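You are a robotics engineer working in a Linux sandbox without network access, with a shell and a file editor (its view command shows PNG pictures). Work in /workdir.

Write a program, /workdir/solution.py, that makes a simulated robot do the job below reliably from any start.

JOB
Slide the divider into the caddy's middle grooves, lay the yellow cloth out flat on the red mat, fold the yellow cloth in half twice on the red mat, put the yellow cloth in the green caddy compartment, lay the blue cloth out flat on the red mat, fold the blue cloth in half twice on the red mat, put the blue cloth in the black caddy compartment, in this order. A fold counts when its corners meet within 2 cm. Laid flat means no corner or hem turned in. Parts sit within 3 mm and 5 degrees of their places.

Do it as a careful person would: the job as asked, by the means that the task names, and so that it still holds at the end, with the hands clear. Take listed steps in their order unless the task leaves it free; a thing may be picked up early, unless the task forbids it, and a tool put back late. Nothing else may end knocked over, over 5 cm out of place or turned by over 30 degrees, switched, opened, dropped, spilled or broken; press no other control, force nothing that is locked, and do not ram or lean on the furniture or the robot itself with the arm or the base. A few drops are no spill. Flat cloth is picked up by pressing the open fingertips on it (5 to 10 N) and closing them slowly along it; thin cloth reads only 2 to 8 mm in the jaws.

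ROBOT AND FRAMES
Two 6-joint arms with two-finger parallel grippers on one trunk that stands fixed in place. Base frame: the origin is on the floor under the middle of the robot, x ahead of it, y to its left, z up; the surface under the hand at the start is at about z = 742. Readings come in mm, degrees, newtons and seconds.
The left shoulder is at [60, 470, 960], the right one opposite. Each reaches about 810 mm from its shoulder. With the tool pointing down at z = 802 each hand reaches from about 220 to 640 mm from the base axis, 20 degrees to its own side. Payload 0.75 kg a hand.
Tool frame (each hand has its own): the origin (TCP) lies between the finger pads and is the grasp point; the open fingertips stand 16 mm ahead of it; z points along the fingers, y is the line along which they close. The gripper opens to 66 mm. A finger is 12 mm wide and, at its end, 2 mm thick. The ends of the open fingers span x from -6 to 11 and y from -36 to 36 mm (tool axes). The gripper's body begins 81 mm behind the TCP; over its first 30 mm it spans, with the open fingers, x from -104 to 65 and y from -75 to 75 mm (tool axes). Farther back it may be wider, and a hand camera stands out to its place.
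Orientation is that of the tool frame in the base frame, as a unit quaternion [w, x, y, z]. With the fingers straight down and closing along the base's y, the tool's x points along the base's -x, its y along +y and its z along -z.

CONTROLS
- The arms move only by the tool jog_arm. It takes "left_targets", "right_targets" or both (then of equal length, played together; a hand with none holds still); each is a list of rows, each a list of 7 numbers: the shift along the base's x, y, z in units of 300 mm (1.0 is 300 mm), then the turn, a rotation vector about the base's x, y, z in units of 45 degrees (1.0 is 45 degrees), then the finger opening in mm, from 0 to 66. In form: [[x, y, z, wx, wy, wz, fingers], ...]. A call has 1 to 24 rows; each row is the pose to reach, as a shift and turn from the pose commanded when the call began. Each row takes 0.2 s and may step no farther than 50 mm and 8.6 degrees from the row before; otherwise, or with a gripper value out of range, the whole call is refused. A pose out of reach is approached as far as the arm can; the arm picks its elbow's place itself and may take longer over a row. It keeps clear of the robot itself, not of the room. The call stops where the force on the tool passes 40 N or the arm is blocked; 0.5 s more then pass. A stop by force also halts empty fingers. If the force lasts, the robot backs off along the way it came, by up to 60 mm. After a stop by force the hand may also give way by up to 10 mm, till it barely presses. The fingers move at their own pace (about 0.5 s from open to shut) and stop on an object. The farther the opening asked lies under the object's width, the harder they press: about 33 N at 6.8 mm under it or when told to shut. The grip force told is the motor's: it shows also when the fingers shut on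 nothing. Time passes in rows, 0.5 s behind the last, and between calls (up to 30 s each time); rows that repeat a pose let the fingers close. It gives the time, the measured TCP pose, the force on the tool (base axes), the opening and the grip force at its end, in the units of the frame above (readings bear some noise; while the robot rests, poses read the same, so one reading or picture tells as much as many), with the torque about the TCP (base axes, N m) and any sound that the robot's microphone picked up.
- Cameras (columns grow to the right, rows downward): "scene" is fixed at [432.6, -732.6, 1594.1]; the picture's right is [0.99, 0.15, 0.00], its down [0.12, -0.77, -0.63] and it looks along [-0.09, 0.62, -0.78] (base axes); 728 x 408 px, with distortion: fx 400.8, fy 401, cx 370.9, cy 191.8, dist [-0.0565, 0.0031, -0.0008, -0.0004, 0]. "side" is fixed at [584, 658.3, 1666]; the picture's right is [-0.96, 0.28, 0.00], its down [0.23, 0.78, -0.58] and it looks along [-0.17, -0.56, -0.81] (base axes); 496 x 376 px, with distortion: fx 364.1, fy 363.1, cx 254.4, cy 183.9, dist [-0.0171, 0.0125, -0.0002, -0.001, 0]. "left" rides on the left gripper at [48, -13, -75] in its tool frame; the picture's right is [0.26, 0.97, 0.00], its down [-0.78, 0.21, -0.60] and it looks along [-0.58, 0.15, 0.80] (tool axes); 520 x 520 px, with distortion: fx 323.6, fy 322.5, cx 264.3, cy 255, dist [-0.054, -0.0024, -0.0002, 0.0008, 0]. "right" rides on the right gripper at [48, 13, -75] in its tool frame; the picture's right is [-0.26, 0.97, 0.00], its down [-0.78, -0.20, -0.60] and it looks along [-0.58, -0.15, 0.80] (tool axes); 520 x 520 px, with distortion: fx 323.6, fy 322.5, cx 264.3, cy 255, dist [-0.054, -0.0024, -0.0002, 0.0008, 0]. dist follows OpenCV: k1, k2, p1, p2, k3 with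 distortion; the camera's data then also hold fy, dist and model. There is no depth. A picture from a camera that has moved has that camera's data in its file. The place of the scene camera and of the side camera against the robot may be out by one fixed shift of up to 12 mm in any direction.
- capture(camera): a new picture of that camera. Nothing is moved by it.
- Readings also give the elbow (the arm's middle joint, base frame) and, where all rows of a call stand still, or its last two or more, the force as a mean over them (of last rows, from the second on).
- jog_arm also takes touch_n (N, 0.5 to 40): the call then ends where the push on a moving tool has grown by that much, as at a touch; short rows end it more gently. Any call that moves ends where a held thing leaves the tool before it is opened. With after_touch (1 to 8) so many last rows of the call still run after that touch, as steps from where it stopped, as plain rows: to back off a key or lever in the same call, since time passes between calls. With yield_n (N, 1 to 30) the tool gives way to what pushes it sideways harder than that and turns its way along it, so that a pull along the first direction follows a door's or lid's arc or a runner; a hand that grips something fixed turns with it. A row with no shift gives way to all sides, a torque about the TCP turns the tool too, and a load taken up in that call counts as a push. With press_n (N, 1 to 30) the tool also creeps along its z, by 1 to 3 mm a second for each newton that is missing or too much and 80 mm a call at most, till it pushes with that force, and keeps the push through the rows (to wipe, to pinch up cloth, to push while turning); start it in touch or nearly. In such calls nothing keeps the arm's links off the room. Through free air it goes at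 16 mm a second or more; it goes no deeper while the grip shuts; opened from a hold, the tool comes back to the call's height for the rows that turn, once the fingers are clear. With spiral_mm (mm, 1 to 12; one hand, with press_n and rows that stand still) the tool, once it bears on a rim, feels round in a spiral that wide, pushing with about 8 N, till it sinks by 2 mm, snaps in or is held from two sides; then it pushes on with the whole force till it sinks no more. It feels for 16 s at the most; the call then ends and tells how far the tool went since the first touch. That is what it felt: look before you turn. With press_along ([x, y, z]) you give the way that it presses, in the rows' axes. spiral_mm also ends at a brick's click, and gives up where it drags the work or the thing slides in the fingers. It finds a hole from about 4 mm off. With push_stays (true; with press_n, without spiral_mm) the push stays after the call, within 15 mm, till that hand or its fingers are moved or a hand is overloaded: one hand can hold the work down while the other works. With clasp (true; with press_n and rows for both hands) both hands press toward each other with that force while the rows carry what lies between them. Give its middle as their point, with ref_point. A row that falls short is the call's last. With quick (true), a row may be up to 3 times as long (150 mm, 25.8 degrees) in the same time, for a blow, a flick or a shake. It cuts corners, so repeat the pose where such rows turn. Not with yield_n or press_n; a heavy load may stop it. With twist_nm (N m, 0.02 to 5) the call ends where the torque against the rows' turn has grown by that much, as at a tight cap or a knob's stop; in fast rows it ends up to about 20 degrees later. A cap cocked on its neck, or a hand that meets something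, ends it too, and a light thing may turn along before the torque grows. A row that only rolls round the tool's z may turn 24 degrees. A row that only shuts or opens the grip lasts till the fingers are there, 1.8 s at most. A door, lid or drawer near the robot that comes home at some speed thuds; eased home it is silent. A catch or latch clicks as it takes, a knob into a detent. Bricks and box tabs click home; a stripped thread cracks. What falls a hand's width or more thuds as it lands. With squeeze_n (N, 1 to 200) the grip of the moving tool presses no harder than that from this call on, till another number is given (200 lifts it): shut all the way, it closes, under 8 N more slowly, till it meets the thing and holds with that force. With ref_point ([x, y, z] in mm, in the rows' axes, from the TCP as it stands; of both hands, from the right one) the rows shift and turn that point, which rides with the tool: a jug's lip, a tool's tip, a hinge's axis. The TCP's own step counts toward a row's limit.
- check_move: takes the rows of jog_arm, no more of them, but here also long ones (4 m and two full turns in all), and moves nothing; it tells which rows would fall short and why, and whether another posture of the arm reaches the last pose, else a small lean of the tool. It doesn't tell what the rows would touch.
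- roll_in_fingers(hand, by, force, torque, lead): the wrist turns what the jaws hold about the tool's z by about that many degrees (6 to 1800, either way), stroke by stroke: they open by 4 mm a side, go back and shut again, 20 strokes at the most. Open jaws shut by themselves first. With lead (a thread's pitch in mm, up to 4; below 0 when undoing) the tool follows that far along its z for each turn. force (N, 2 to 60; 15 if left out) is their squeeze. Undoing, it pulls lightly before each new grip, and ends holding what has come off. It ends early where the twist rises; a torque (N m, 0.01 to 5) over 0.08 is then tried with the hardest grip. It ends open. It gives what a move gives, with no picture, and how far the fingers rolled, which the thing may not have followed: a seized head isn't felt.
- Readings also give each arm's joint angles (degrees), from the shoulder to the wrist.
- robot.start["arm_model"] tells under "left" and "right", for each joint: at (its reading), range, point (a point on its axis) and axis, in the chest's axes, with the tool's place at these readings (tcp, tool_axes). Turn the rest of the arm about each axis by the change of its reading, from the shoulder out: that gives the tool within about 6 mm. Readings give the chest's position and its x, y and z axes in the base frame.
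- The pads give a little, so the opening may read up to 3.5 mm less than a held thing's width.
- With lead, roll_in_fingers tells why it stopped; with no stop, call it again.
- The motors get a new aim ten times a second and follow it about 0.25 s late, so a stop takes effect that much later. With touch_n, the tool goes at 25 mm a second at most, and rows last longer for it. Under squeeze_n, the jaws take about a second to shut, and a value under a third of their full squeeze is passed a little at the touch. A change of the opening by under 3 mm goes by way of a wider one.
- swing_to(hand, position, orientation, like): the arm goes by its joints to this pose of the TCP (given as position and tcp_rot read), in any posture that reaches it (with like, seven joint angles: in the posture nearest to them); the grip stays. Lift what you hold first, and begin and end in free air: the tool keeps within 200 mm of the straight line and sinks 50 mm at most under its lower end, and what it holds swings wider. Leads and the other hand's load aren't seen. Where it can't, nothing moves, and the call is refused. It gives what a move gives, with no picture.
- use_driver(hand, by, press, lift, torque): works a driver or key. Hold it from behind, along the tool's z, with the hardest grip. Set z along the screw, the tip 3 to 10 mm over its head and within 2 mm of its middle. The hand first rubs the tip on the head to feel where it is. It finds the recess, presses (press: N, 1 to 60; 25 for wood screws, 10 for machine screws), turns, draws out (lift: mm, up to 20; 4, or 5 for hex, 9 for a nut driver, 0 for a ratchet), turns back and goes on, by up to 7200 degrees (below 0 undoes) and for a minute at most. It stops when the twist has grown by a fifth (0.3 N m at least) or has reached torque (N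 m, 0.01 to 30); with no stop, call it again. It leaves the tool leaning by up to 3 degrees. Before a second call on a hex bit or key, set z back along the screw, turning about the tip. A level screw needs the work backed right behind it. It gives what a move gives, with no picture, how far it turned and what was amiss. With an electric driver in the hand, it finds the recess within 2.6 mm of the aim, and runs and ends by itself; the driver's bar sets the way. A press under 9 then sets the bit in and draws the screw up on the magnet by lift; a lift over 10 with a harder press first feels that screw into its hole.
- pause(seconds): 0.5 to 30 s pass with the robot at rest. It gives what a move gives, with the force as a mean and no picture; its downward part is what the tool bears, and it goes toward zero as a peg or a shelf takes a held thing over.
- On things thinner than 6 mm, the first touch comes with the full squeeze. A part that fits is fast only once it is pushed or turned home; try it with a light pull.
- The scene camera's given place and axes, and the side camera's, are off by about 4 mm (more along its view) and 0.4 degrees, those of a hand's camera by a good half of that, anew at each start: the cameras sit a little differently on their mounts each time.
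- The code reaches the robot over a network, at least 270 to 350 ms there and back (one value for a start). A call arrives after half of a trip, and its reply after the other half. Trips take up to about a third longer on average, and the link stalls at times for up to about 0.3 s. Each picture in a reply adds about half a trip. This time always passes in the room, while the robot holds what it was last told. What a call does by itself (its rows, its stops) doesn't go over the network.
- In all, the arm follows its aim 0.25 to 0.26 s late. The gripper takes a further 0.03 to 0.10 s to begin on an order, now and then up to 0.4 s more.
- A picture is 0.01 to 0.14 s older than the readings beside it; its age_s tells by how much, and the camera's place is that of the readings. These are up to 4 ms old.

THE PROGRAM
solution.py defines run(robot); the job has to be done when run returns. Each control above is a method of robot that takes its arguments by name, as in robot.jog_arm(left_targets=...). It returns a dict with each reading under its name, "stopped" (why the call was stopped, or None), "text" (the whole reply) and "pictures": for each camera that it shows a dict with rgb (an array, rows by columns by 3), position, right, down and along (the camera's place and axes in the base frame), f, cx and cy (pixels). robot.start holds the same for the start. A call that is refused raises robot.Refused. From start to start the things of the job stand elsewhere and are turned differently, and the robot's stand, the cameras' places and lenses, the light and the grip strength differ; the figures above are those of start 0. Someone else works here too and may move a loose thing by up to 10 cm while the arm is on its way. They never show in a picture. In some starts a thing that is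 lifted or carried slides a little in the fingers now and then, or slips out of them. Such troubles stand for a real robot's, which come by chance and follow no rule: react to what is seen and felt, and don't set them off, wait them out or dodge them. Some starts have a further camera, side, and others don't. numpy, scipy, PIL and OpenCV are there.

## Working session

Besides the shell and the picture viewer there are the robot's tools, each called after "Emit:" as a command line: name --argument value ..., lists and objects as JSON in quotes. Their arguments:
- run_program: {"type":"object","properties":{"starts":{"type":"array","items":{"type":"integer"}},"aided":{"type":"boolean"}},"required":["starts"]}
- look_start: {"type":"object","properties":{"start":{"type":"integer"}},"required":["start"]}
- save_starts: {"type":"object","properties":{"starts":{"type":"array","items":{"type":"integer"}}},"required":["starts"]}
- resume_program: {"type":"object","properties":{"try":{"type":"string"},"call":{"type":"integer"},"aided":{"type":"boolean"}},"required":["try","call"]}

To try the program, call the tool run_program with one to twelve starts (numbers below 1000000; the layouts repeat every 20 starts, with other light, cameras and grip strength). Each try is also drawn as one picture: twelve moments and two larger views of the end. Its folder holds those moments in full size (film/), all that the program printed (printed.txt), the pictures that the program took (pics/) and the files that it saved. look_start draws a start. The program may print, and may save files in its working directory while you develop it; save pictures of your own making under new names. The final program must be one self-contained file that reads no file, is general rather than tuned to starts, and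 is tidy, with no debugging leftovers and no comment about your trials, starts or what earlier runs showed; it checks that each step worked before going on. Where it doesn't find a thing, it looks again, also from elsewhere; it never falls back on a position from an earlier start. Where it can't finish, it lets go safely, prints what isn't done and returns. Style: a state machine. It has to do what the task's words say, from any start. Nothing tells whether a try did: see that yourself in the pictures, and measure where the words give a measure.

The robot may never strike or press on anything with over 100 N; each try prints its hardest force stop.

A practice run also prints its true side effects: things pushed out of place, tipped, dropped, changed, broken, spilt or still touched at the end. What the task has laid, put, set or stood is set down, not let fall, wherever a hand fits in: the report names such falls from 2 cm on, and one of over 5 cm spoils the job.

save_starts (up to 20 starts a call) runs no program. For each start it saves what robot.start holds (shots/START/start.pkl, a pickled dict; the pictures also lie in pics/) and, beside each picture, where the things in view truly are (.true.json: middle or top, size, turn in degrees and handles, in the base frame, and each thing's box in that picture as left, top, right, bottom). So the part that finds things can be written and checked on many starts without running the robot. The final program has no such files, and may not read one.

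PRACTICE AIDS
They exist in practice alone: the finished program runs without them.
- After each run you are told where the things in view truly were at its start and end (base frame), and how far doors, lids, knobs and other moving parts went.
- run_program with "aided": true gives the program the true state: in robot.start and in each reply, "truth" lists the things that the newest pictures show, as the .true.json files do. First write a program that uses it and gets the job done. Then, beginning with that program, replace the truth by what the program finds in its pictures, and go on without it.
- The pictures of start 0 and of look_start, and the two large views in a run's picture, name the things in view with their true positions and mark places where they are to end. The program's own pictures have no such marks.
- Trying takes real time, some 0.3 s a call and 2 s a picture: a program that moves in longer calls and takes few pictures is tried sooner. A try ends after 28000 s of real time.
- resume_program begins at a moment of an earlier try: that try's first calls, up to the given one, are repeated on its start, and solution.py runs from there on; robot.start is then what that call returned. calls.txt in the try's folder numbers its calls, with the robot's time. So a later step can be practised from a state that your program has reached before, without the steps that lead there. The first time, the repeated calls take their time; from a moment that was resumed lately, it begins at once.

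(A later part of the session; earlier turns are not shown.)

```bash
cd /workdir; sed -n 1,330p src/f_cloth_job.py
```

```text
# ---------------------------------------------------------------- the work on one cloth

PINCH_TRIES = ((0.3, 7), (1.3, 10), (-1.0, 10))


def lookout(rig, mat, hand, x=10, y=205, z=1025, yaw=127):
    """A pose high on the hand's own side of the mat, its camera looking inward."""
    side = SIDE[hand]
    return rig.arms[hand].leaning(at(mat.world([x, y * side]), z), mat.yaw - yaw * side, grip=OPEN)


class ClothJob(Machine):
    FIRST = "inspect"
    LIMITS = dict(inspect=70, search=5, fetch=5, take_any=16, draw_out=30, take_tail=44, take_neighbour=24, smooth=18,
                  unroll=18, pull=18, comb=24, turn_out=18, fold_once=8, check_once=8, bare_hem=14, take_hem=16, fold_twice=8,
                  check_twice=24, peel=8, take_packet=18, stow=6, check_stowed=4)
    PACKET = np.array([392.0, -42.0])
    CORNER_CARE = ("comb", "comb", "turn_out", "comb", "turn_out", "comb", "turn_out", "comb")

    def __init__(self, rig, mat, caddy, colour, side):
        self.rig, self.mat, self.caddy, self.colour, self.side = rig, mat, caddy, colour, side
        self.views, self.chart = [], None
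        self.missed = []
        self.holder, self.last, self.smoothed, self.slid, self.bared = None, None, 0, 0, 0
        self.cornered, self.drawn, self.crease, self.hem_pinch = False, 0, None, None
        self.tended = np.zeros(4, int)
        self.lies, self.two_layers = {}, 0.0
        self.lane = mat.origin[1] / 2

    @property
    def compartment(self):
        return self.caddy.world([self.side * Caddy.COMPARTMENT, 0])

    # -- looking

    def see(self, poses, fixed=False):
        for hand in poses:
            self.rig.untangle(hand)
        self.rig.move(poses)
        self.views = [self.rig.look(hand, self.mat) for hand in poses]
        self.views += [self.rig.look(camera) for camera in self.rig.fixed if fixed]
        self.chart = Chart(self.mat, self.colour, self.views)
        return self.chart.area > 3000

    def see_mat(self):
        return self.see({hand: lookout(self.rig, self.mat, hand) for hand in HANDS})

    def see_packet(self):
        place = Frame(self.PACKET, self.mat.yaw)
        return self.see({hand: lookout(self.rig, place, hand, 0, 150, 930, 90) for hand in HANDS})

    def is_on_mat(self):
        return (np.abs(self.mat.local(self.chart.outline()[0])) < MAT_HALF + 3).all()

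    def is_spread(self):
        """Whether the cloth lies flat on the mat, the tips of its corners apart."""
        quad = Quad(self.chart)
        return (self.is_on_mat() and quad.free > 0.85 and quad.sides.min() > CLOTH - 8
                and self.chart.area > 0.975 * CLOTH ** 2 and quad.missing.max() < 20 and quad.wavy < 8)

    def best_corner(self, hand, cost, reach=38):
        def total(corner):
            return corner.doubt + cost(corner) + 1.5 * sum(length(corner.tip - tip) < 25 for tip in self.missed)

        corners = [corner for corner in self.chart.corners(reach)
                   if corner_pinch(self.rig, hand, corner, corner.inward, OPEN, 0) is not None]
        return min(corners, key=total, default=None)

    def near_corners(self):
        """The two ends of the hem nearest to the robot, if the cloth lies mostly open."""
        if self.chart.area < 0.56 * CLOTH ** 2:
            return None
        corners = self.chart.corners()
        ends = {hand: min(corners, key=lambda corner: length(corner.tip - spot) + 4 * corner.doubt)
                for hand, spot in zip(HANDS, Quad(self.chart).corners)}
        return ends if 200 < length(ends["left"].tip - ends["right"].tip) < CLOTH + 35 else None

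    # -- taking hold

    def take(self, corners, closings, opening, turn_by, depth):
        """Pinch corners, aiming again from just above them. Gives whether all are held."""
        rig, hands = self.rig, list(corners)

        def aim(hand, attempt):
            corner = corners[hand]
            closing = closings[hand] if attempt < 2 else left_of(closings[hand]) + closings[hand]
            pose = corner_pinch(rig, hand, corner, closing, opening, turn_by, depth + 5 * attempt)
            if pose and length(pose.lean) > 8:
                return corner_pinch(rig, hand, corner, closing, opening, turn_by, depth + 5 * attempt + 4) or pose
            return pose

        def spaced(poses):
            return apart(rig, poses) if len(poses) > 1 else poses

        for attempt, (tilt, press) in enumerate(PINCH_TRIES):
            aims = {hand: aim(hand, attempt) for hand in corners}
            if None in aims.values() or rig.move({hand: viewing(pose) for hand, pose in spaced(aims).items()}):
                break
            closer = Chart(self.mat, self.colour, self.views + [rig.look(hand, self.mat) for hand in corners])
            if closer.area < 3000:
                break
            for hand, corner in corners.items():
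                again = min(closer.corners(corner.reach), default=corner,
                            key=lambda other: length(other.tip - corner.tip) + 4 * other.doubt)
                corners[hand] = again if length(again.tip - corner.tip) < (40 if attempt else 25) else corner
            if any(np.linalg.norm(closer.outline()[0] - corner.tip, axis=1).min() > 15 for corner in corners.values()):
                break
            aims = spaced({hand: aim(hand, attempt) or pose for hand, pose in aims.items()})
            self.lies.update({hand: heading(corner.inward) - aims[hand].yaw for hand, corner in corners.items()})
            if pinch(rig, {hand: tilted(pose, toward(rig.arms[hand].radial(pose.tip)), tilt)
                           for hand, pose in aims.items()}, press=press):
                self.missed = []
                return True
            corners = {hand: corner for hand, corner in corners.items() if not rig.holds(hand)}
            unpinch(rig, dict.fromkeys(corners, np.zeros(2)), opening)
        self.missed += [corner.tip for corner in corners.values()]
        let_go(rig, [hand for hand in hands if rig.holds(hand)], opening)
        return False

    def take_along_hem(self, hand, corner, opening, turn_by, depth):
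        longer = max(corner.runs, key=lambda end: length(end - corner.tip))
        return self.take({hand: corner}, {hand: unit(longer - corner.tip)}, opening, turn_by, depth)

    def start_again(self):
        let_go(self.rig, [hand for hand in HANDS if self.rig.arms[hand].grip == 0], OPEN, MAT_Z + 18)
        return "inspect"

    def held_gap(self):
        return length(self.rig.pose("left").tip - self.rig.pose("right").tip)

    # -- states

    def inspect(self):
        if not (self.see_mat() and self.is_on_mat()):
            self.views += [self.rig.look(camera) for camera in self.rig.fixed]
            rough = Chart(self.mat, self.colour, self.views)
            x, y = self.mat.local(rough.middle) if rough.area > 3000 else (30, 320)
            self.chart = rough
            if y > 150:
                self.see({"left": lookout(self.rig, self.mat, "left", x - 20, y + 60, 1025, 90)}, fixed=True)
            if self.chart.area < 3000:
                return "search"
        last, self.last, share = self.last, None, self.chart.area / CLOTH ** 2
        if self.is_spread():
            worst = self.worst_corner()
            return "fold_once" if worst is None else self.CORNER_CARE[self.tended[worst]]
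        if last == "smooth" and share > 0.7:
            return "unroll"
        if last in ("unroll", "corner") and share > 0.88:
            return "pull"
        if last == "pull" and share > 0.93 and self.slid < 2:
            return "unroll"
        return "smooth" if self.smoothed < 4 and self.near_corners() else "take_any"

    def search(self):
        """Look for the cloth farther off, on both sides."""
        rig = self.rig
        x, y = 90 * toward(135 * self.visits["search"]) + [0, 340]
        if self.see({"left": lookout(rig, self.mat, "left", x, y, 1060, 70)}, fixed=True):
            return "fetch"
        caddy, self.views = see_caddy(rig, self.mat, self.caddy, self.visits["search"] - 1)
        self.caddy = caddy or self.caddy
        self.chart = Chart(self.caddy, self.colour, self.views, Caddy.FLOOR + 3)
        return "fetch" if self.chart.area > 3000 else "inspect"

    def fetch(self):
        """Pinch the cloth wherever there is room for the fingers, and bring it to the middle of the mat."""
        rig, chart = self.rig, self.chart
        spots = chart.mat.world(np.argwhere(chart.mask) + chart.LOW)
        local = np.abs(self.caddy.local(spots))
        room = np.minimum(np.abs((Caddy.HALF - local).min(axis=1)), np.where(local[:, 1] < 140, local[:, 0], 99))
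        depth = ndimage.distance_transform_edt(chart.mask)[chart.mask]
        spot = spots[np.argmax(np.minimum(depth, 45) - 3 * np.maximum(45 - room, 0) - spots[:, 0] / 50)]
        hand = "left" if self.mat.local(spot)[1] > 0 else "right"
        pose = pinch_at(rig, hand, spot, toward(rig.arms[hand].radial(spot) + 90), PINCH + 8, z=Caddy.FLOOR + 4)
        if pose and not rig.move({hand: pose.but(by=120 * UP)}) and pinch(rig, {hand: pose}, press=9):
            far, near = self.mat.world([20, -SIDE[hand] * 20]), self.mat.world([-60, SIDE[hand] * 70])
            rig.move({hand: [Pose(at(xy, z), pose.yaw, grip=0) for xy, z in
                             ((spot, 1080), (far, 1080), (far, 950), (near, 790))]}, step=36)
        return self.start_again()

    def take_any(self):
        """Take the corner that looks most like a true one, lying flat."""
        self.holder = "left" if self.mat.local(self.chart.middle)[1] > 30 else "right"

        points = self.chart.outline()[0]

        def cost(corner):
            """A point with the whole diagonal behind it is a true corner, whatever its shape."""
            sure = np.linalg.norm(points - corner.tip, axis=1).max() > 1.2 * CLOTH
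            hem = min(max(length(end - corner.tip) for end in corner.runs), 100)
            return length(corner.tip - self.mat.origin) / 200 - hem / 100 - sure * (0.8 * corner.doubt + 1)

        corner = self.best_corner(self.holder, cost, 17)
        if corner is None:
            return "fetch"
        self.smoothed, self.drawn, self.cornered = 0, 0, False
        self.note = (self.mat.local(corner.tip).round().tolist(), round(corner.doubt, 1))
        turn_by = wrap(heading(np.subtract(*self.trail())) - heading(corner.inward))
        face_down = 180 * (abs(turn_by) > 163)
        if not self.take_along_hem(self.holder, corner, PINCH, wrap(turn_by + face_down), 12):
            return "inspect"
        self.lies[self.holder] += face_down
        return "draw_out"

    def trail(self):
        """Where the holding hand begins and ends when it draws the cloth out."""
        side, y = SIDE[self.holder], 0.6 * self.mat.origin[1]
        return np.array([265, y - side * 170]), np.array([620, y + side * 130])

    def draw_out(self):
        """Let the cloth hang from one hand and draw it over the mat, so that a corner trails behind."""
        rig, hand, (start, end) = self.rig, self.holder, self.trail()
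        now, radial = rig.pose(hand), rig.arms[hand].radial((start + end) / 2)
        yaw = heading(start - end) - self.lies[hand] + (0, 30, -30)[self.drawn % 3]
        yaw = radial + np.clip(wrap(yaw - radial), -140, 140)
        hang = 400 if self.cornered or self.drawn % 2 == 0 else 300
        here = now.tip[:2]
        way = [Pose(at(here, 980), now.yaw, grip=0), Pose(at((here + start) / 2, 1215), yaw, grip=0),
               Pose(at(start, 1215), yaw, grip=0)]
        fall = [Pose(at(start + share * (end - start), MAT_Z + height), yaw, grip=0)
                for share, height in ((0.1, hang + 18), (0.75, 0.6 * hang), (1, 108))]
        self.drawn += 1
        ways = {hand: way, OTHER[hand]: rig.way_aside(OTHER[hand])[1:] if rig.pose(OTHER[hand]).tip[2] > 880 else
                rig.way_aside(OTHER[hand])}
        if rig.move(ways):
            return self.start_again()
        if self.visits["draw_out"] > 1:
            shake(rig, hand)
        rig.pause(3.5)
        return self.start_again() if rig.move({hand: fall}, step=32) or not rig.holds(hand) else "take_tail"

    def tail(self):
        """The point of the cloth that lies farthest from the holding hand, and the way to it."""
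        points, anchor = self.chart.outline()[0], self.rig.pose(self.holder).tip[:2]
        end = points[np.linalg.norm(points - anchor, axis=1).argmax()]
        return end, end - anchor

    def take_tail(self):
        """Take the trailing corner if it lies flat. Held by two opposite corners, the cloth is laid as a triangle."""
        rig, hand, anchor = self.rig, OTHER[self.holder], self.rig.pose(self.holder).tip[:2]
        spot = np.array([0.62, 0.38]) @ self.trail()

        def cost(corner):
            return (length(self.tail()[1]) - length(corner.tip - anchor)) / 15

        for distance in (350, 300):
            if not self.see({hand: rig.arms[hand].aiming(at(spot, MAT_Z), -SIDE[hand] * 130, 8, distance)}, fixed=True):
                return self.start_again()
            spot = self.tail()[0]
            if self.views[0].inside(self.views[0].project(at(spot, MAT_Z)), 45).all():
                break
        corner, farthest = self.best_corner(hand, cost), length(self.tail()[1])
        self.note = corner and (round(corner.doubt, 1), round(cost(corner), 1), round(farthest))
        bearable = 4.5 if farthest > 328 else 0.7 + 0.6 * self.drawn
        if corner is None or corner.doubt + cost(corner) > bearable or len(self.missed) > 1:
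            self.missed = []
            return "draw_out" if self.drawn < 4 else self.start_again()
        nearer = min(corner.edges, key=lambda edge: edge[0])
        if not self.take({hand: corner}, {hand: nearer}, PINCH, -SIDE[hand] * 100, 14):
            return "take_tail"
        opposite = farthest > (270 if self.cornered else 290)
        if opposite and not lay(rig, np.array([282, self.mat.origin[1] + 20]), 90, self.held_gap() + 10, 205, 320):
            return self.start_again()
        let_go(rig, [self.holder], OPEN, MAT_Z + (4 if opposite else 20))
        self.holder, self.cornered, self.drawn = hand, True, 0
        return "take_neighbour" if opposite else "draw_out"

    def take_neighbour(self):
        """Take the trailing tip, which is a corner next to the held one, and lay the cloth open."""
        hand, anchor = OTHER[self.holder], self.rig.pose(self.holder).tip[:2]
        if not self.see({hand: lookout(self.rig, self.mat, hand, 30, 130, 1010, 110)}, fixed=True):
            return self.start_again()

        def outer_hem(corner):
            return max(corner.runs, key=lambda end: unit(end - corner.tip) @ unit(corner.tip - anchor)) - corner.tip

        def cost(corner):
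            fits = corner.tip[0] - anchor[0] > 150 and 200 < length(corner.tip - anchor) < CLOTH + 10
            return (length(outer_hem(corner)) < 90) * 0.7 + (not fits) * 9 - (corner.tip[0] - anchor[0] - 200) / 100

        corner = self.best_corner(hand, cost)
        if corner is None or corner.doubt + cost(corner) > 5 or len(self.missed) > 2:
            self.missed = []
            return "draw_out"
        turn_by = wrap(90 - heading(SIDE[hand] * (corner.tip - anchor)))
        if not (self.take({hand: corner}, {hand: unit(outer_hem(corner))}, PINCH, turn_by, 14)
                if length(outer_hem(corner)) >= 90 else self.take_along_hem(hand, corner, PINCH, turn_by, 14)):
            return "take_neighbour"
        return self.lay_open()

    def lay_open(self):
        span = np.clip(self.held_gap(), CLOTH - 2 * PINCH + 20, CLOTH - 24)
        lay(self.rig, np.array([598, self.lane]), 90, span, 255, -345)
        self.smoothed = 0
        return self.start_again()

    def smooth(self):
        """Lift the cloth by its near hem and draw it flat."""
        corners = self.near_corners()
        hem = corners["left"].tip - corners["right"].tip
        self.smoothed += 1
        if not self.take(corners, dict.fromkeys(HANDS, left_of(unit(hem))), PINCH, wrap(90 - heading(hem)), 10):
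            return "inspect"
        if not lay(self.rig, np.array([284, self.lane]), 90, self.held_gap() + 6, 240, 330):
            return self.start_again()
        let_go(self.rig, HANDS, PINCH + 12)
        self.last, self.slid, self.tended = "smooth", 0, np.zeros(4, int)
        return "inspect"

    def shortfall(self):
        """By how much the cloth is shorter than it should be from its near hem to its far one."""
        quad = Quad(self.chart)
        lines = np.linspace(quad.corners[0], quad.corners[1], 31)[1:-1]
        steps = np.arange(-40, 360)[:, None] * unit(quad.middles[2] - quad.middles[0])
        return CLOTH - min(self.chart.covers(start + steps).sum() for start in lines[1:-1])

    def slide_by_side(self, side, distance):
        """Slide the cloth by two of its corners, outward over the side between them, squaring it up on the way."""
        shape = Folded(self.chart)
        outward, tips = -shape.inwards[side], shape.tips[[side, side + 1]]
        along, ahead = left_of(outward), tips[:, 0] * np.sign(outward[0])
        astray = self.lane - (tips + distance * outward)[:, 1].mean()
        aside = np.clip(astray - np.clip(astray, -12, 12), -0.4 * distance, 0.4 * distance)
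        poses, shifts = {}, {}
        for hand in HANDS:
            k = np.argmax(SIDE[hand] * tips[:, 1])
            inside = along * (1 - 2 * k)
```

```bash
cd /workdir; sed -n 330,700p src/f_cloth_job.py; cat src/g_job.py src/e2_machine.py
```

```text
            inside = along * (1 - 2 * k)
            shifts[hand] = (distance + np.clip(ahead.max() - ahead[k] - 15, 0, 45)) * outward - 8 * inside + [0, aside]
            poses[hand] = wiping(self.rig, hand, tips[k] + 22 * inside - 15 * outward, shifts[hand])
        sweep(self.rig, poses, shifts)

    def unroll(self):
        """Slide the cloth away from its tucked hem, which clings to the mat and rolls out."""
        room = 640 - self.chart.outline()[0][:, 0].max()
        self.slide_by_side(2, max(min(2 * self.shortfall() + 10, room), 20))
        self.last, self.slid = "unroll", self.slid + 1
        return "inspect"

    def pull(self):
        """Slide the cloth back, which draws the last wrinkles out."""
        reaches = self.chart.outline()[0][:, 0]
        wanted = max(2 * self.shortfall() + 10, reaches.max() - self.mat.origin[0] - MAT_HALF[0] + 30)
        self.slide_by_side(0, max(min(wanted, reaches.min() - 265), 20))
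        self.last = "pull"
        return "inspect"

    def worst_corner(self):
        """The number of the spread cloth's corner that most needs turning out, or None."""
        excess = Quad(self.chart).missing - np.select([self.tended == 0, self.tended < len(self.CORNER_CARE)], [6.5, 8.5], 99)
        return int(excess.argmax()) if excess.max() > 0 else None

    def tend_corner(self):
        """The hand for the worst corner, the place where its tip belongs, the way inward, and how much is missing."""
        quad, worst = Quad(self.chart), self.worst_corner()
        self.last = "corner"
        self.tended[worst] += 1
        self.note = worst, quad.missing.round().tolist()
        corner = quad.corners[worst]
        return "right" if worst in (1, 2) else "left", corner, unit(self.chart.middle - corner), quad.missing[worst]

    def comb(self):
        """Lay down a corner that curls up: skim outward over it, and press on its tip."""
        rig, (hand, corner, inward, _) = self.rig, self.tend_corner()
        pose = pinch_at(rig, hand, corner + 5 * inward, inward, 3.0)
        if pose and touch_down(rig, {hand: pose}, {hand: 3 * inward}, (30, 15, 6, 0)):
            rig.jog({hand: [rig.read(hand)] * 12}, press_n=8, press_along=DOWN)
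        lift_off(rig, [hand])
        return "inspect"

    def turn_out(self):
        """Free a corner that is folded under or over: roll it inward, then draw its tip back out."""
        rig, (hand, corner, inward, missing) = self.rig, self.tend_corner()
        pose = wiping(rig, hand, corner + (missing + 6) * inward, 28 * inward)
        sweep(rig, {hand: pose}, {hand: 28 * inward})
        if pose and self.see({hand: viewing(pose).but(grip=OPEN)}):
            points = self.chart.outline()[0]
            front = points[points @ inward < (points @ inward).min() + 3]
            spot = front.mean(axis=0) + max(np.ptp(front @ left_of(inward)) / 2 - 8, 4) * inward
            shift = corner - 12 * inward - spot
            sweep(rig, {hand: wiping(rig, hand, spot, shift)}, {hand: shift}, rest=8)
        return "inspect"

    def look_closer(self, poses):
        """Look from just above some pinches. Gives whether the cloth still lies as before."""
        rig = self.rig
        if rig.move({hand: [pose.but(by=at((0, SIDE[hand] * max(0, 130 - SIDE[hand] * pose.tip[1]) * (len(poses) - 1)), 150)),
                            pose.but(by=100 * UP)] for hand, pose in poses.items()}):
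            return False
        views = [rig.look(hand, self.mat) for hand in poses]
        stayed = not Chart(self.mat, self.colour, views).has_left(self.chart)
        self.views += views
        self.chart = Chart(self.mat, self.colour, self.views)
        return stayed and self.chart.area > 3000

    def pinch_surely(self, poses, nudge=(0, 0)):
        """Pinch, and pinch again a little farther on with a hand that has missed. Gives whether all hold."""
        rig = self.rig
        for attempt, (tilt, press) in enumerate(PINCH_TRIES):
            pinch(rig, {hand: tilted(pose.but(by=attempt * at(nudge, 0)), toward(rig.arms[hand].radial(pose.tip)), tilt)
                        for hand, pose in poses.items()}, press=press)
            poses = {hand: pose for hand, pose in poses.items() if not (rig.holds(hand) and rig.opening(hand) < 7)}
            if not poses:
                return True
            unpinch(rig, dict.fromkeys(poses, np.zeros(2)), PINCH)
        return False

    def fold_once(self):
        """Lift the cloth by the ends of its middle line, and lay the hanging halves down together."""
        rig = self.rig

        def aim():
            _, right, _, left = Quad(self.chart).middles
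            inward = unit(left - right)
            poses = {hand: line_pinch(rig, hand, end + 1.5 * left_of(inward) - 12 * SIDE[hand] * inward, -SIDE[hand] * inward)
                     for hand, end in zip(HANDS, (left, right))}
            return None if None in poses.values() else poses

        poses = aim()
        if poses is None:
            self.last = "unroll"
            return "pull"
        if not (self.look_closer(poses) and self.pinch_surely(aim() or poses)
                and lay(rig, np.array([430, 80]), 0, self.held_gap() + 18, 124, 185, 20)):
            return self.start_again()
        let_go(rig, HANDS, 22, MAT_Z + 11, (0, 14))
        self.bared = 0
        return "check_once"

    def check_once(self):
        if not self.see_mat():
            return "inspect"
        shape = Folded(self.chart)
        self.note = [Folded(Chart(self.mat, self.colour, [view])).sides[::2].round().tolist() for view in self.views]
        if shape.sides[::2].max() > 200 or shape.sides[1::2].min() < 250:
            return "inspect"
        met = shape.sides[::2].max() < 160 and 280 < shape.sides[1] < CLOTH + 15 and self.chart.area < 46800
        return "bare_hem" if met else "peel"

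    def hem(self):
        """The middle of the halved cloth's open side, and the way from there to the middle of its crease."""
        _, hem, _, crease = Folded(self.chart).middles
        return hem, unit(crease - hem)

    def bare_hem(self):
        """Slide the middle of the upper hem back a little, so that the lower one can be pinched."""
        hem, inward = self.hem()
        self.crease = Folded(self.chart).middles[3] + V['shift'] * left_of(inward)
        pose = line_pinch(self.rig, "right", hem + V['shift'] * left_of(inward) + (22 + 8 * self.bared) * inward, inward)
        sweep(self.rig, {"right": pose and pose.but(grip=PINCH)}, {"right": (18 if self.bared else 22) * inward})
        self.bared += 1
        return "take_hem"

    def take_hem(self):
        """Pinch the lower hem and lift it a little, to see that no cloth stays on the mat under it."""
        rig, before = self.rig, self.hem()[0]

        def aim():
            hem, inward = self.hem()
            return line_pinch(rig, "right", hem - 1.5 * inward + V['shift'] * left_of(inward), inward)

        pose = aim()
        if pose is None or not self.look_closer({"right": pose}):
            return "check_once"
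        pose, (hem, inward) = aim() or pose, self.hem()
        self.note = [round((hem - before) @ inward, 1)]
        if (hem - before) @ inward > 9 and self.bared < 3:
            return "bare_hem"
        if self.pinch_surely({"right": pose}, 2 * inward):
            now = self.hem_pinch = rig.pose("right")
            for _ in range(2):
                rig.move({"right": now.but(lean=29 * inward).with_tip_at(at(now.tip[:2] + 8 * inward, MAT_Z + 36))}, step=15)
            under = hem + np.moveaxis(np.mgrid[6:30, -10:10], 0, -1) @ [inward, left_of(inward)]
            seen = rig.look("right").colours_at(np.dstack([under, np.full(under.shape[:2], MAT_Z)]))
            left = ((seen.bright > 12) & ~seen.is_shaded_mat()).sum() / max((seen.bright > 12).sum(), 1)
            self.note += round(left, 2), (seen.bright > 12).sum(), rig.opening("right")
            if rig.holds("right") and left < 0.25:
                return "fold_twice"
        return self.put_hem_back()

    def put_hem_back(self):
        if self.rig.arms["right"].grip == 0:
            self.rig.move({"right": self.hem_pinch}, step=15)
            unpinch(self.rig, {"right": np.zeros(2)}, PINCH)
        return "check_once" if self.bared < 3 else "peel"

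    def fold_twice(self):
        """Lift the halved cloth by its crease too, and lay it down as before."""
        rig, held = self.rig, self.rig.pose("right")
        inward = unit(held.tip[:2] - self.crease)

        def aim():
            points = self.chart.outline()[0]
            edge = points[np.linalg.norm(points - self.crease, axis=1).argmin()]
            spot = self.crease + ((edge - self.crease) @ inward + 6) * inward
            pose = line_pinch(rig, "left", spot, inward, camera_inside=True)
            return pose and {"left": apart(rig, {"left": pose, "right": held}, ["left"])["left"]}

        poses = aim()
        if poses is None or rig.move({"left": [poses["left"].but(by=at(-away * inward, height))
                                               for away, height in ((120, 140), (34, 100))]}):
            return self.put_hem_back()
        self.chart = Chart(self.mat, self.colour, [rig.look("left", self.mat)])
        if not self.pinch_surely(self.chart.area > 300 and aim() or poses, 3 * inward):
            return self.put_hem_back()
        self.two_layers = rig.opening("right")
        if not lay(rig, self.PACKET + [74, 0], 90, np.clip(self.held_gap() + 20, 148, 160), 124, -220, 10, 1):
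            return self.start_again()
        let_go(rig, HANDS, 22, MAT_Z + 12, (14, 0))
        return "check_twice"

    def check_twice(self):
        if not self.see_packet():
            return "inspect"
        return "take_packet" if Folded(self.chart).sides.max() < 162 and self.chart.area < 24000 else "peel"

    def peel(self):
        """Take a badly folded cloth by its top corner, to open it again."""
        if not self.see_mat():
            return "inspect"
        spot = Folded(self.chart).tips[1]
        corner = self.best_corner("right", lambda corner: length(corner.tip - spot) / 15)
        if corner is None or not self.take({"right": corner}, {"right": toward(0)}, PINCH, 0, 22):
            return "inspect"
        self.holder, self.cornered, self.drawn, self.smoothed = "right", True, 0, 0
        return "draw_out"

    def take_packet(self):
        """Pinch all four layers at the middle of the last crease."""
        rig, shape = self.rig, Folded(self.chart)
        rig.park("left")
        if not V.get('skip'): self.caddy = see_caddy(rig, self.mat, self.caddy)[0] or self.caddy
        edge, inward = shape.middles[2], shape.inwards[2]
        pose = edge_pinch(rig, "right", edge, inward, V['bite'], V['tilt'], wrap(90 - heading(inward)))
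        if pose is None or rig.move({"right": viewing(pose)}):
            return "peel"
        if Chart(self.mat, self.colour, [rig.look("right", self.mat)]).has_left(self.chart):
            return "check_twice"
        self.lies["right"] = heading(inward) - pose.yaw
        if pinch(rig, {"right": pose}, {"right": inward * (pose.grip / 2 + 4)}, V['press']):
            self.note = V['bite'], V['tilt'], V['press'], V['keep'], rig.opening("right"), self.two_layers
            if rig.opening("right") > 1.45 + self.two_layers / 2:
                return "stow"
        let_go(rig, ["right"], PINCH, MAT_Z + 8, -20 * inward)
        return "check_twice"

    def stow(self):
        """Let the packet hang, and lay it into the compartment over the near wall."""
        rig, now, way = self.rig, self.rig.pose("right"), toward(-90 + wrap(self.caddy.yaw, 180))
        inward = toward(now.yaw + self.lies["right"])
        turn_by = wrap(heading(way) - heading(-inward))
        roll = V['keep'] * (now.lean @ left_of(inward))

        def station(along, height, tilt=0):
            tip = at(self.compartment + along * way, Caddy.FLOOR + height)
            return Pose(tip, now.yaw + turn_by, -tilt * way - roll * left_of(way), 0).with_tip_at(tip)

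        rise = [now.but(lean=roll * left_of(inward)).with_tip_at(now.tip + at(inward * shift, height)) for shift, height in ((25, 90), (50, 190))]
        stopped = rig.move({"right": rise + [station(-120, 190)]}, step=34) or rig.move({"right": station(-120, 175)}, rest=2)
        if rig.holds("right") and not stopped:
            rig.move({"right": [station(-120, 145), station(-65, 122), station(0, 60, 10), station(40, 24, 20),
                                station(56, 14, 20)]}, step=22)
        let_go(rig, ["right"], 26, Caddy.FLOOR + 12 if rig.holds("right") else np.inf, 8 * way)
        return "check_stowed"

    def check_stowed(self):
        rig = self.rig
        rig.move({"right": rig.pose("right").but(by=60 * UP, grip=OPEN)})
        rig.move({"right": rig.arms["right"].aiming(at(self.compartment - [0, 25], Caddy.FLOOR), 90, -2, 380)})
        self.views = [rig.look("right")]
        self.chart = Chart(self.caddy, self.colour, self.views, Caddy.FLOOR + 4)
        if self.chart.area < 3000:
            return "inspect"
        return "done" if Folded(self.chart).sides.max() < 175 and self.chart.area > 17000 else "fetch"


# ---------------------------------------------------------------- the whole job

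class Job(Machine):
    FIRST = "find_mat"
    LIMITS = dict(find_mat=5, set_divider=1, stow_yellow=1, stow_blue=1, give_up=0)
    STEPS = dict(set_divider="sliding the divider into the caddy's middle grooves",
                 stow_yellow="laying out, folding and stowing the yellow cloth",
                 stow_blue="laying out, folding and stowing the blue cloth")

    def __init__(self, rig):
        self.rig = rig
        self.mat = self.caddy = self.green_side = None
        self.to_do = dict(self.STEPS)

    def after(self, state, worked):
        if not worked:
            return "give_up"
        del self.to_do[state]
        return next(iter(self.to_do), "done")

    def find_mat(self):
        rig, attempt = self.rig, self.visits["find_mat"] - 1
        if attempt:
            rig.move({hand: Pose([380, side * (640 - 120 * attempt), 1060], -side * (45 + 15 * attempt))
                      for hand, side in SIDE.items()})
        mats = [find_mat(rig.picture(camera)) for camera in (HANDS if attempt > 1 else rig.fixed)]
        mats = [mat for mat in mats if mat]
        if not mats:
            return "find_mat"
        self.mat = Frame(np.mean([mat.origin for mat in mats], axis=0), np.mean([mat.yaw for mat in mats]))
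        rig.calibrate(self.mat)
        return "set_divider"

    def set_divider(self):
        job = DividerJob(self.rig, self.mat)
        worked = job.work()
        self.caddy, self.green_side = job.caddy, job.green_side
        return self.after("set_divider", worked)

    def stow_yellow(self):
        return self.after("stow_yellow", ClothJob(self.rig, self.mat, self.caddy, "yellow", self.green_side).work())

    def stow_blue(self):
        return self.after("stow_blue", ClothJob(self.rig, self.mat, self.caddy, "blue", -self.green_side).work())


def run(robot):
    rig = Rig(robot)
    job = Job(rig)
    try:
        job.work()
    except robot.Refused as refusal:
        print("A move was refused:", refusal)
    let_go(rig, [hand for hand in HANDS if rig.arms[hand].grip == 0], OPEN)
    for hand in HANDS:
        rig.park(hand)
    print("Not done: " + "; ".join(job.to_do.values()) if job.to_do else "The job is done.")


# ---------------------------------------------------------------- state machines

class Machine:
    """States are methods that give the name of the next state; each may be entered only so often."""

    FIRST = None
    LIMITS = {}

    def work(self):
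        """Gives whether the machine came to its goal."""
        self.visits = dict.fromkeys(self.LIMITS, 0)
        state = self.FIRST
        while state != "done":
            self.visits[state] += 1
            if self.visits[state] > self.LIMITS[state]:
                return False
            state = getattr(self, state)()
        return True
```

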